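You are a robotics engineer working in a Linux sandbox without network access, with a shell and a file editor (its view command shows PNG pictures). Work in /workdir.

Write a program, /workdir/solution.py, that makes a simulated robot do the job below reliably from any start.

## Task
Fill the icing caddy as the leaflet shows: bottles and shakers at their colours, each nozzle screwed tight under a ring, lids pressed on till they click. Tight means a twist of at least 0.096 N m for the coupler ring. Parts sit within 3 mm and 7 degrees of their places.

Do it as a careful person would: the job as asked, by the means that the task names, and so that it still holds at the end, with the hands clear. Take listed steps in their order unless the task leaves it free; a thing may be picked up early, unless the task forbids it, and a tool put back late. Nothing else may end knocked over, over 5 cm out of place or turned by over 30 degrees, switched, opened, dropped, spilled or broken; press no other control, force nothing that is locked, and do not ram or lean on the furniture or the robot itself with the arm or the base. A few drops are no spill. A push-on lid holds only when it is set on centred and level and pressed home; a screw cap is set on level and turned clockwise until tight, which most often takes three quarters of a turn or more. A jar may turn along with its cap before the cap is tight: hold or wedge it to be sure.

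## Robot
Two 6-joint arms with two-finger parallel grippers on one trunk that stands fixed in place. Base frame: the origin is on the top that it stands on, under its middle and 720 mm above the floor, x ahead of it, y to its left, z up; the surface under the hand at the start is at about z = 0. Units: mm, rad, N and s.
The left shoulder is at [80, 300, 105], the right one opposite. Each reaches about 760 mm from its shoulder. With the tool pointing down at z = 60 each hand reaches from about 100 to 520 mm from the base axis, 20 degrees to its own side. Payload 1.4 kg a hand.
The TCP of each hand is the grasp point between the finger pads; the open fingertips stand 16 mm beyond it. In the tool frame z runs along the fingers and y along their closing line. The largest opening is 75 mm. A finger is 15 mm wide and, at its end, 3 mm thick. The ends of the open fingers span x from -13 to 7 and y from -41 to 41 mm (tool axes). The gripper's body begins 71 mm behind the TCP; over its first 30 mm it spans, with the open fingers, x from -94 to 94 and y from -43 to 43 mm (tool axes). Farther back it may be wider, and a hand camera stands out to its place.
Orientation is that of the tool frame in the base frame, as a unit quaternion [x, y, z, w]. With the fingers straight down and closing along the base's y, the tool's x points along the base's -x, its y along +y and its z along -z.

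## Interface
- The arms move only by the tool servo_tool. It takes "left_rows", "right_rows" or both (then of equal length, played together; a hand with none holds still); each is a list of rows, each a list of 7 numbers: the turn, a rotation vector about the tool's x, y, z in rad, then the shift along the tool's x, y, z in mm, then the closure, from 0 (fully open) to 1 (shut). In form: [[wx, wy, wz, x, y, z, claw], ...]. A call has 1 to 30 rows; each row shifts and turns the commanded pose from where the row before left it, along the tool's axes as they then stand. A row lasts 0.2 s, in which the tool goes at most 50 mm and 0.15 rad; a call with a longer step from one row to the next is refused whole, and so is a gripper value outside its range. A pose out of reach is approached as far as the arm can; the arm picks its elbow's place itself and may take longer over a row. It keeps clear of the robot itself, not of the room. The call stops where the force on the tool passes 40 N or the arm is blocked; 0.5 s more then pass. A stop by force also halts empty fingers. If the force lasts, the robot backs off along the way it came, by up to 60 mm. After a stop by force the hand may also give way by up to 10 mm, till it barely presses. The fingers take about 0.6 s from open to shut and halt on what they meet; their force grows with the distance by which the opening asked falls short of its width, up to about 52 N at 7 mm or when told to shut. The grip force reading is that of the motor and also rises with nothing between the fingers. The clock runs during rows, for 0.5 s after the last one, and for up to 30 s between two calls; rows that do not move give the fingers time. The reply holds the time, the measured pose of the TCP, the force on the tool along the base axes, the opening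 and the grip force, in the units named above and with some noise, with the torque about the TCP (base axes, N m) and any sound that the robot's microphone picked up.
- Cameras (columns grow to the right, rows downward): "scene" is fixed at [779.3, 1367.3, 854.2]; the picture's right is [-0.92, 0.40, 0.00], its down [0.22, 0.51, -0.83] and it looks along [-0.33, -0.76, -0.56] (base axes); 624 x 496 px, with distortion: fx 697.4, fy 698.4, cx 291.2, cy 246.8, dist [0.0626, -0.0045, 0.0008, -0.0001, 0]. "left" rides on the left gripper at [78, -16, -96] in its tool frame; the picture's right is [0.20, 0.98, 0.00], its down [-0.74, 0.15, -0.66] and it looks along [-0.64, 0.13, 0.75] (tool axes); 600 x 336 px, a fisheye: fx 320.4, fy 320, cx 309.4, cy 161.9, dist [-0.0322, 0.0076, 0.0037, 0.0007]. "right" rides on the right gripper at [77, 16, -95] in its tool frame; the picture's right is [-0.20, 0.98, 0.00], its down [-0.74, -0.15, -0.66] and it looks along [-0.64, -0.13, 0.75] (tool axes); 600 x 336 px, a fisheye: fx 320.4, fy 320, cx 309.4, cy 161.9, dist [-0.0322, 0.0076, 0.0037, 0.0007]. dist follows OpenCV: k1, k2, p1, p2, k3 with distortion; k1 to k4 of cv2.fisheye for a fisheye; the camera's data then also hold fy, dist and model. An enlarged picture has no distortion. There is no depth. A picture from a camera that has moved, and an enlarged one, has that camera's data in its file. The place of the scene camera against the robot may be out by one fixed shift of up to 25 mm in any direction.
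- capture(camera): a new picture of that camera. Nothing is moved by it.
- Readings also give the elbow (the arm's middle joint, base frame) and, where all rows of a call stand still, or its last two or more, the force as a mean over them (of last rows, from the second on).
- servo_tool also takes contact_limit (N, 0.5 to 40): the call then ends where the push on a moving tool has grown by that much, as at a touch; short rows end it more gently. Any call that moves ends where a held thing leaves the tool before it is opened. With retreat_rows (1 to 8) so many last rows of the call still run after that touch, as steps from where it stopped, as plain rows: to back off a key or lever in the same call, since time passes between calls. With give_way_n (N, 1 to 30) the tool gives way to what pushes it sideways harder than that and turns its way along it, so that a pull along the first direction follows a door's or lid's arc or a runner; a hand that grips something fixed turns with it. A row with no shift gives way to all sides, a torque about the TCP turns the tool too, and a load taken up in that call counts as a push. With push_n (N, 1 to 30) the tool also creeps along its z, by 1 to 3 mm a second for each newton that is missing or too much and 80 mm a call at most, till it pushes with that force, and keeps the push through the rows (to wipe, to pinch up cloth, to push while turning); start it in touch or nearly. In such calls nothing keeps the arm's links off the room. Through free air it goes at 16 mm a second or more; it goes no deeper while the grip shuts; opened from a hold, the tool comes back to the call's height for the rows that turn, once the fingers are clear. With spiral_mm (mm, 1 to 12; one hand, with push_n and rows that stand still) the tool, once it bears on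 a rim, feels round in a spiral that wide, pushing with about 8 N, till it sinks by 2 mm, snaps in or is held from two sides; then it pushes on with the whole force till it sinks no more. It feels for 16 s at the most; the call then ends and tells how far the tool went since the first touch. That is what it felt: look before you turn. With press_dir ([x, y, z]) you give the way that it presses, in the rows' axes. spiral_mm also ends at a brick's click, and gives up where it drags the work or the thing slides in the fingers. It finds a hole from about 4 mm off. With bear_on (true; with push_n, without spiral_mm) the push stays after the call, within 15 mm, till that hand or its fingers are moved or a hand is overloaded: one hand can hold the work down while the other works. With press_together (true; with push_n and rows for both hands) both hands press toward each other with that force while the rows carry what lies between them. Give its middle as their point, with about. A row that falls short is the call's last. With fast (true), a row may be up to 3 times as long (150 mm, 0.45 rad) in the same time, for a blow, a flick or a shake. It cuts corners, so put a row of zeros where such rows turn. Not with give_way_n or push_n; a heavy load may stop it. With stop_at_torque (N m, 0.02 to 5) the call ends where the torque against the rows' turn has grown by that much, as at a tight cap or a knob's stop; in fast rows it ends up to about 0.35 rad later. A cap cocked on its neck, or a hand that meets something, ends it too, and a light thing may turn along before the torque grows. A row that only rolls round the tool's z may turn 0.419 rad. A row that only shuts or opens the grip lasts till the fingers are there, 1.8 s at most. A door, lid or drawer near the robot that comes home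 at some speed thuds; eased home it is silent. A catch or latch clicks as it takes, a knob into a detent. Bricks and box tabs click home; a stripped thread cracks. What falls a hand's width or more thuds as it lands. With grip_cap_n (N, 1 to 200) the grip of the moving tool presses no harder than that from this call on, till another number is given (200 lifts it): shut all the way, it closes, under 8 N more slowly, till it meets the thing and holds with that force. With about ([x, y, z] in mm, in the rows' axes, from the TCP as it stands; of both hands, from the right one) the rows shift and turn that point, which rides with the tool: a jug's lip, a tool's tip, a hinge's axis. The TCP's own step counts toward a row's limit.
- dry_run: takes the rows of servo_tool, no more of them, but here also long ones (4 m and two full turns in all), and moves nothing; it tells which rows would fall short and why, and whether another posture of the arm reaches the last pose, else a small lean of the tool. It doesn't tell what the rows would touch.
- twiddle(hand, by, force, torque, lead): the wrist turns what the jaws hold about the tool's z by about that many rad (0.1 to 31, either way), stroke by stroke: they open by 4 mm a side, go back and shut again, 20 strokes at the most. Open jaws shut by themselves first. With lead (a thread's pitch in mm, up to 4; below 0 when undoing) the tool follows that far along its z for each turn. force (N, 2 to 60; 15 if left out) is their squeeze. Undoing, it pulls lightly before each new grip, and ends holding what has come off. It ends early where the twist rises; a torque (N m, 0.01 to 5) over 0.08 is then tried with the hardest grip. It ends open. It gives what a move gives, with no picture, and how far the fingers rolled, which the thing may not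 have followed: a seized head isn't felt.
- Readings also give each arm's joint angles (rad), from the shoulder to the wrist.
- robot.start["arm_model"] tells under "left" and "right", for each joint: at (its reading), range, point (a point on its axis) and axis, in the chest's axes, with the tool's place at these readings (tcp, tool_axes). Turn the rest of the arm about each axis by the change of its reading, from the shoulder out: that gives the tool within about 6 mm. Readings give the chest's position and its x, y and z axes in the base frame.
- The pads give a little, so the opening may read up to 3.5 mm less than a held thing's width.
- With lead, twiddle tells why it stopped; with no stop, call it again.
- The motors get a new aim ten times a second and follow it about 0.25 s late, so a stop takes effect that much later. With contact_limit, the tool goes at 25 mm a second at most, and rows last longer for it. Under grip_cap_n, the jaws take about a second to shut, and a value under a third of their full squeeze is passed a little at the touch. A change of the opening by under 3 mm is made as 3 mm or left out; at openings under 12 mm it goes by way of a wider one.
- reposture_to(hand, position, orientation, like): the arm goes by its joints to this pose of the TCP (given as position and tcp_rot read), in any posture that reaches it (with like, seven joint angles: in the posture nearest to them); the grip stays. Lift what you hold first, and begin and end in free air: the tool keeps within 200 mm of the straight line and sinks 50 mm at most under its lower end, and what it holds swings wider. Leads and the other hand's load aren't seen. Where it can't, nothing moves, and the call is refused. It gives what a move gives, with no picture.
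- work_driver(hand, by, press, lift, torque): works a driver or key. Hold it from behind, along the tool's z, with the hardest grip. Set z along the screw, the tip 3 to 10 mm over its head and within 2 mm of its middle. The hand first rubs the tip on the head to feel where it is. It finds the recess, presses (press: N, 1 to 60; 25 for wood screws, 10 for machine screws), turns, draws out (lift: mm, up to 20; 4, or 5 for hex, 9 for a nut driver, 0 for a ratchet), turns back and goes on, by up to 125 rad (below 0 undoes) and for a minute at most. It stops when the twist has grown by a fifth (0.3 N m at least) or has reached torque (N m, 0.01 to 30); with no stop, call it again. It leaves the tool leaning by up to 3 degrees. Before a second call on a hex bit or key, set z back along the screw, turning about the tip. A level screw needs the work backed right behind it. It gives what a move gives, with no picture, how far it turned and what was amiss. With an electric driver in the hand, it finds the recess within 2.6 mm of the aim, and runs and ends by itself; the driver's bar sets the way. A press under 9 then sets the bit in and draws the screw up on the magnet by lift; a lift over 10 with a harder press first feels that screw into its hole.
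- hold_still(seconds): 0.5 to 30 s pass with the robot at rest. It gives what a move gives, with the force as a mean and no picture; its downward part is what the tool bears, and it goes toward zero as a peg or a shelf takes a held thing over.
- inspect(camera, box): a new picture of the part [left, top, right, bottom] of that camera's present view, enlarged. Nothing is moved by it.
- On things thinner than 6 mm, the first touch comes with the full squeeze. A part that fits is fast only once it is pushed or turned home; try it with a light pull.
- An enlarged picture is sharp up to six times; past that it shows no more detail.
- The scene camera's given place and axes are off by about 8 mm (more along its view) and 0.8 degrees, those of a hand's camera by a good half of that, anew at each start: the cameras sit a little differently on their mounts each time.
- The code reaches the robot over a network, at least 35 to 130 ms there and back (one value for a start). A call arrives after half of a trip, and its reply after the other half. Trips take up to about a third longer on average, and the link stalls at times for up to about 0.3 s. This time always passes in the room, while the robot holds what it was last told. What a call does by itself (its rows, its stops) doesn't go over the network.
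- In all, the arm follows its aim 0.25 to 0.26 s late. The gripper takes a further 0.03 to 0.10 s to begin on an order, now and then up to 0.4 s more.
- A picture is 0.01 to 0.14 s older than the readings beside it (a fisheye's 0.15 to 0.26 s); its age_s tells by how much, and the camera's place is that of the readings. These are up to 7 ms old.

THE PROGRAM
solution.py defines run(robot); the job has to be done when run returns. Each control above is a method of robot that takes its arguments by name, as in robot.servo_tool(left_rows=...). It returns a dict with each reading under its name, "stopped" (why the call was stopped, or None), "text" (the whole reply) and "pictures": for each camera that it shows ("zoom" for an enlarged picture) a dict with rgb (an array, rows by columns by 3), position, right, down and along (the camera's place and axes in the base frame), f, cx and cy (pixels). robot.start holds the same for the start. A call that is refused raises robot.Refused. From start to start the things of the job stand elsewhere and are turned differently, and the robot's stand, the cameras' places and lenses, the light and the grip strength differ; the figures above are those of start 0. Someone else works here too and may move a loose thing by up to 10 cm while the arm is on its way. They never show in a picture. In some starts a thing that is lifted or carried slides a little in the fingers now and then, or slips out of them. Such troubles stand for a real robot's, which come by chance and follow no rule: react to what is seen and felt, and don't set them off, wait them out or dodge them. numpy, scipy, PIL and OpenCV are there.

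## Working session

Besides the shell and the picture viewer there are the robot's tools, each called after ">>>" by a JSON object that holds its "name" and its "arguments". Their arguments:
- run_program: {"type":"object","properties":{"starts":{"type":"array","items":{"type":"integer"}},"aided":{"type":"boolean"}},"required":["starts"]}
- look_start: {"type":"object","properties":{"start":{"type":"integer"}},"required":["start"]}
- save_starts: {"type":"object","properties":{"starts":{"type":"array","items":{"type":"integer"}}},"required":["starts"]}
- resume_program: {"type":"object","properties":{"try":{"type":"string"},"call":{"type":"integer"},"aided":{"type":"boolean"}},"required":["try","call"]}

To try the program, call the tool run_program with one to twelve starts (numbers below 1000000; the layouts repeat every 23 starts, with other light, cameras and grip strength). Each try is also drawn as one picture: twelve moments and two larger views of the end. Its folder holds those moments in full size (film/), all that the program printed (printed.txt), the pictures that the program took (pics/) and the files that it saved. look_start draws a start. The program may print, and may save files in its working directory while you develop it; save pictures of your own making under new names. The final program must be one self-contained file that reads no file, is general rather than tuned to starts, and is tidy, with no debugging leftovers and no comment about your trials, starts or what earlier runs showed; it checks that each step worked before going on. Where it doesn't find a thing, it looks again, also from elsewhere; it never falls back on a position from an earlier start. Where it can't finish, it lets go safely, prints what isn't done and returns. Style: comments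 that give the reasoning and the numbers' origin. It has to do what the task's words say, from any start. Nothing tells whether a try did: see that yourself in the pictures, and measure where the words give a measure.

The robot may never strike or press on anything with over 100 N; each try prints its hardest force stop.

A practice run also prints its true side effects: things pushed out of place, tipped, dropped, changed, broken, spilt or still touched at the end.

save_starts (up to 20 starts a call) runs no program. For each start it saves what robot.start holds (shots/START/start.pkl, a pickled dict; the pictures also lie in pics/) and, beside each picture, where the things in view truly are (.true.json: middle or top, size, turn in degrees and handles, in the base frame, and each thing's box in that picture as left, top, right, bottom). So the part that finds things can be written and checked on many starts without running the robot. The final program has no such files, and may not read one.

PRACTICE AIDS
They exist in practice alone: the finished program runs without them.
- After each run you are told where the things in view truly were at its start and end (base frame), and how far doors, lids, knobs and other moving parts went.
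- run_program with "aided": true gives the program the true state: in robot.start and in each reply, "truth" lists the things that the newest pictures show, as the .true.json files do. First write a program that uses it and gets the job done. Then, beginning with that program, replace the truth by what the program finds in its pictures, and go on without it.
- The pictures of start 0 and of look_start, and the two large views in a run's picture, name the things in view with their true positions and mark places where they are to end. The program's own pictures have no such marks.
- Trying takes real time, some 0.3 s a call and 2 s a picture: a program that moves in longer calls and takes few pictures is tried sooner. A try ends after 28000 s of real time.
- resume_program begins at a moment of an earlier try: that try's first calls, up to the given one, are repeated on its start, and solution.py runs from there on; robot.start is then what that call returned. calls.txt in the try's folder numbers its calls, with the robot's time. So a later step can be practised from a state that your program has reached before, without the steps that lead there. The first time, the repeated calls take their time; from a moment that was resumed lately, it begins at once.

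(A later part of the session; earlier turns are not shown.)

View /workdir/v/end0.png

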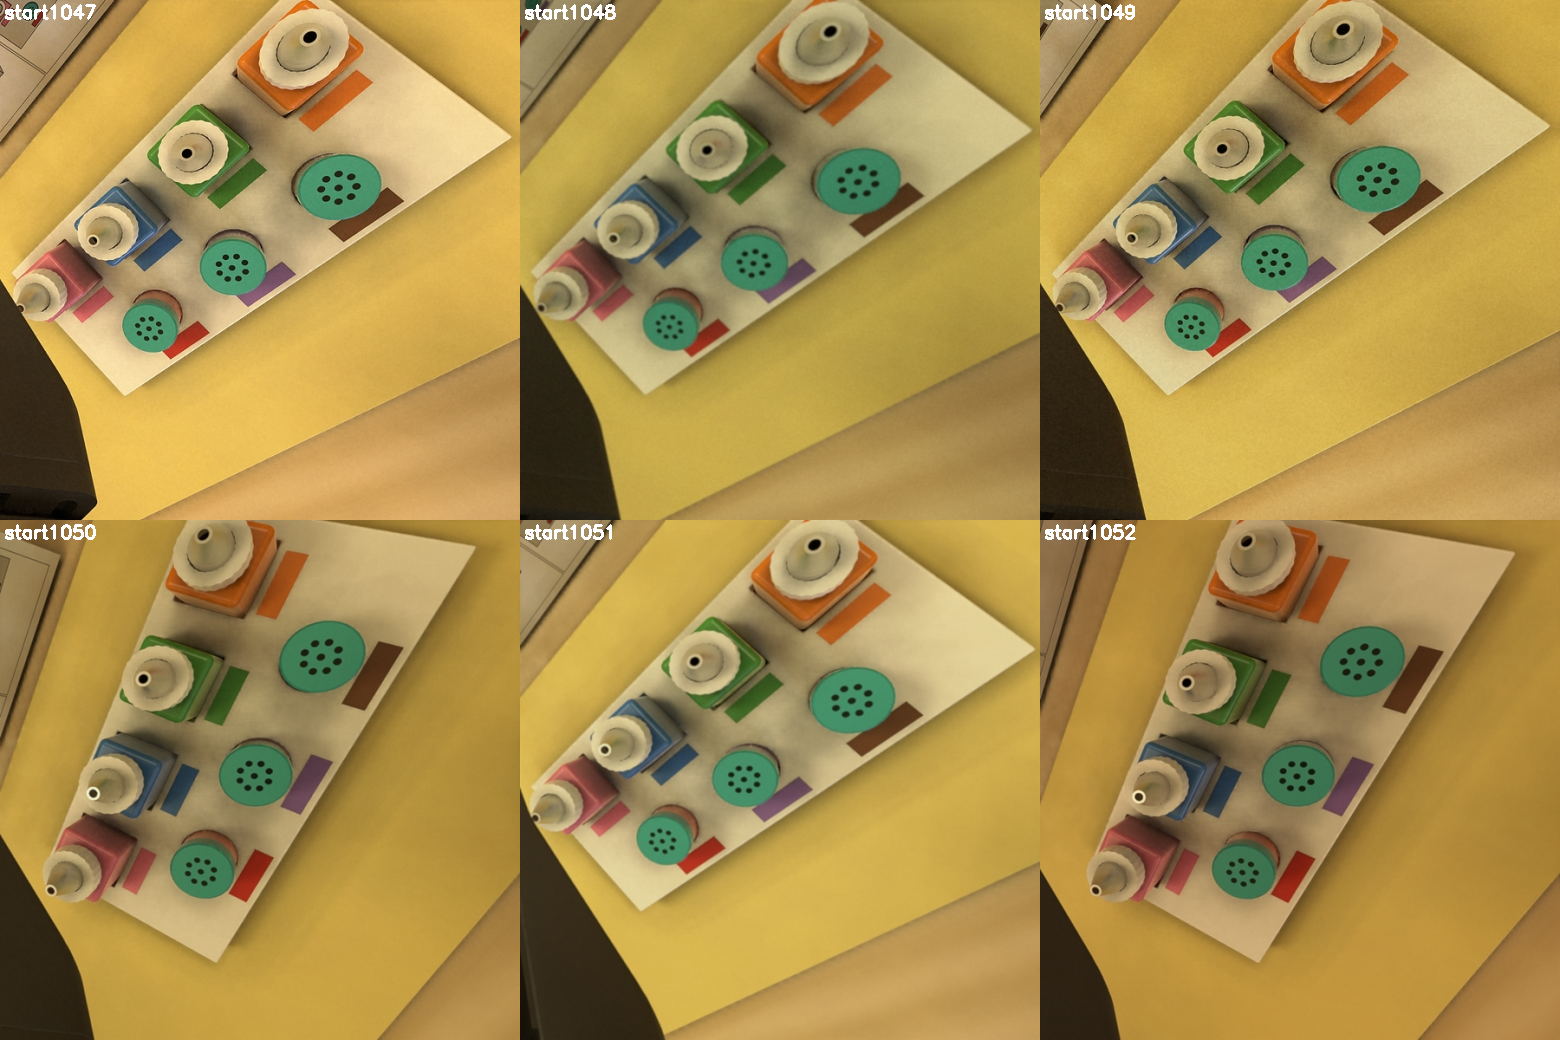

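View /workdir/v/end1.png

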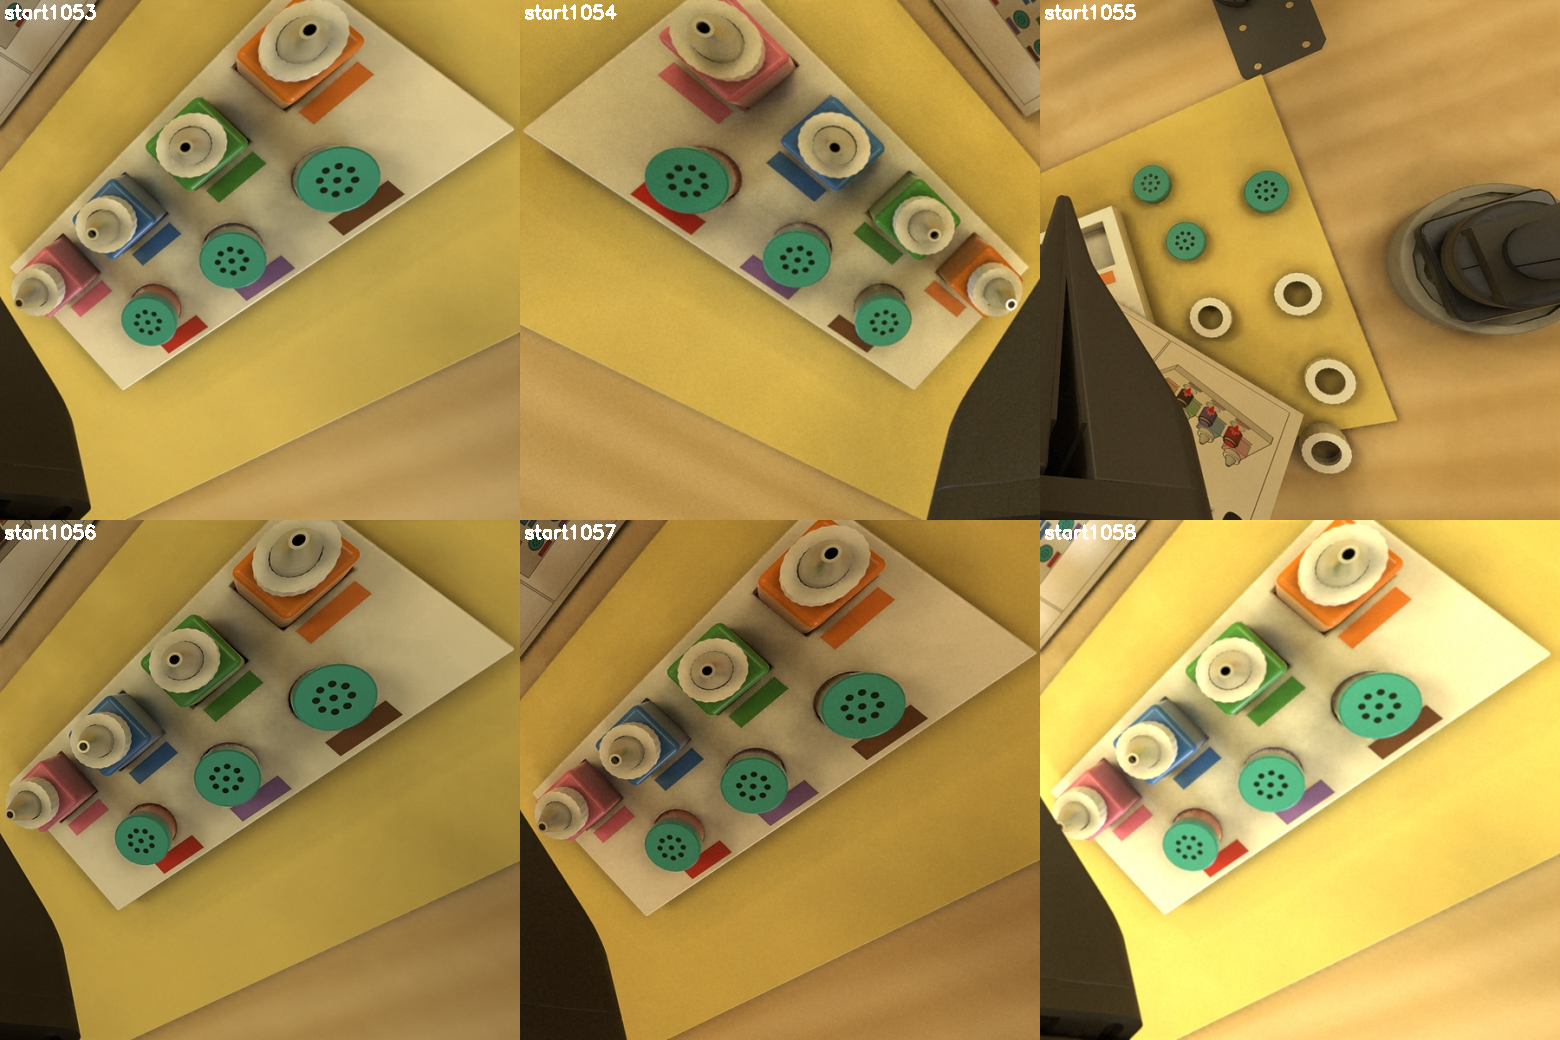

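View /workdir/runs/046_start1055/film.png

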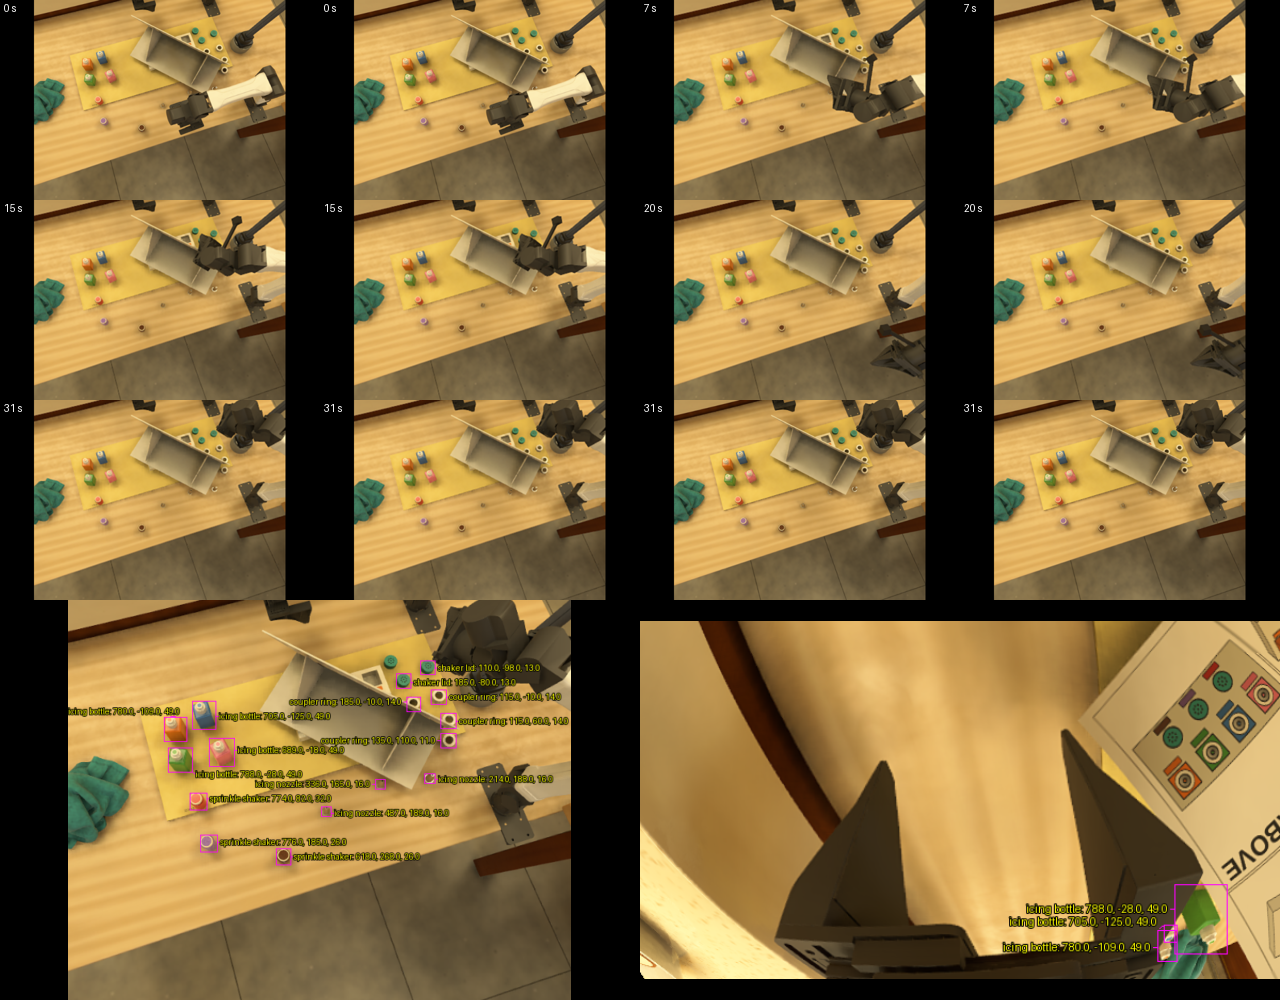

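View /workdir/runs/046_start1047/film.png

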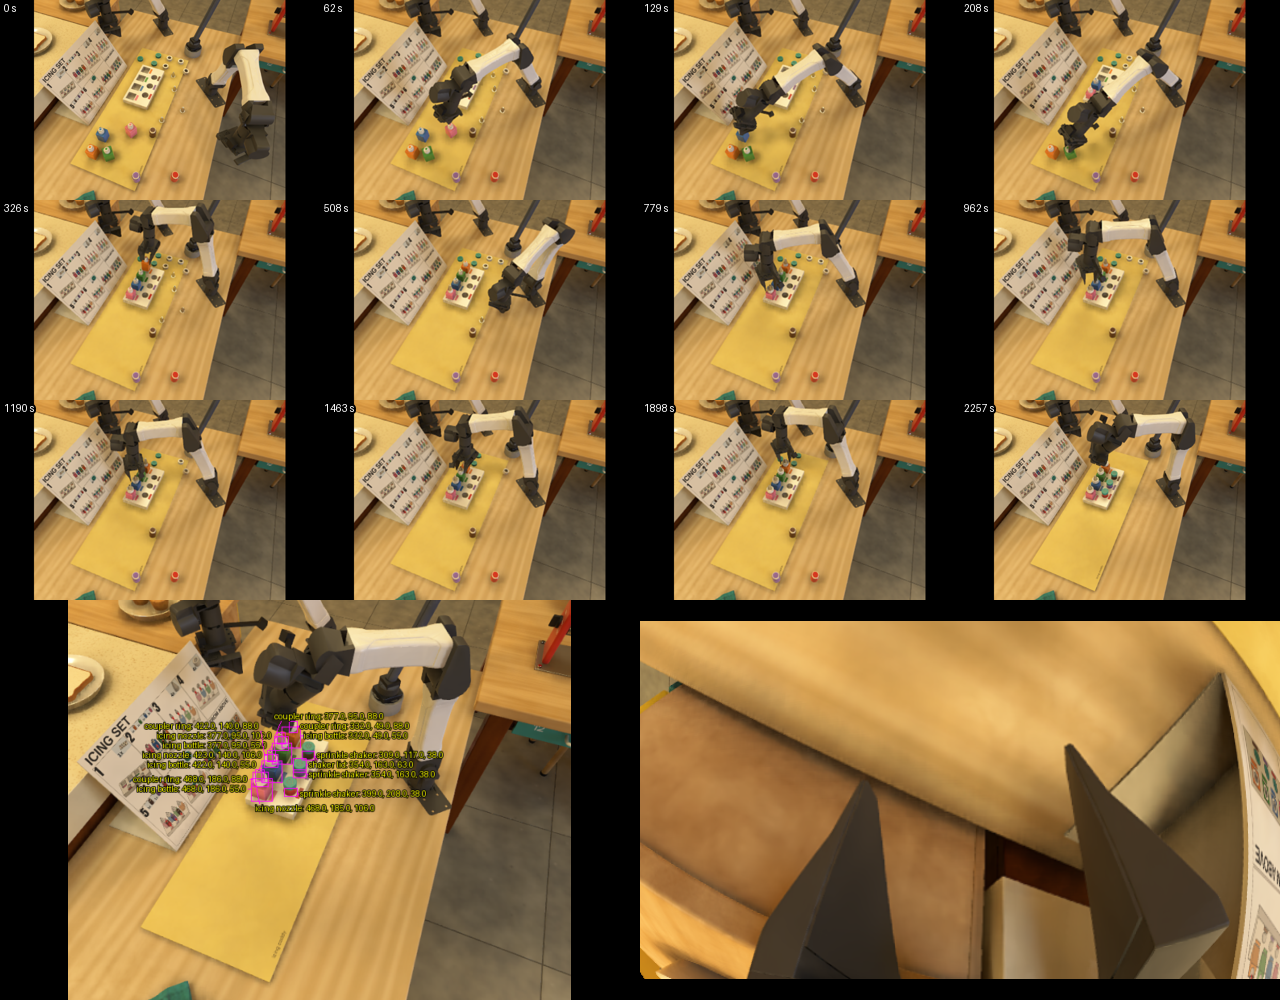

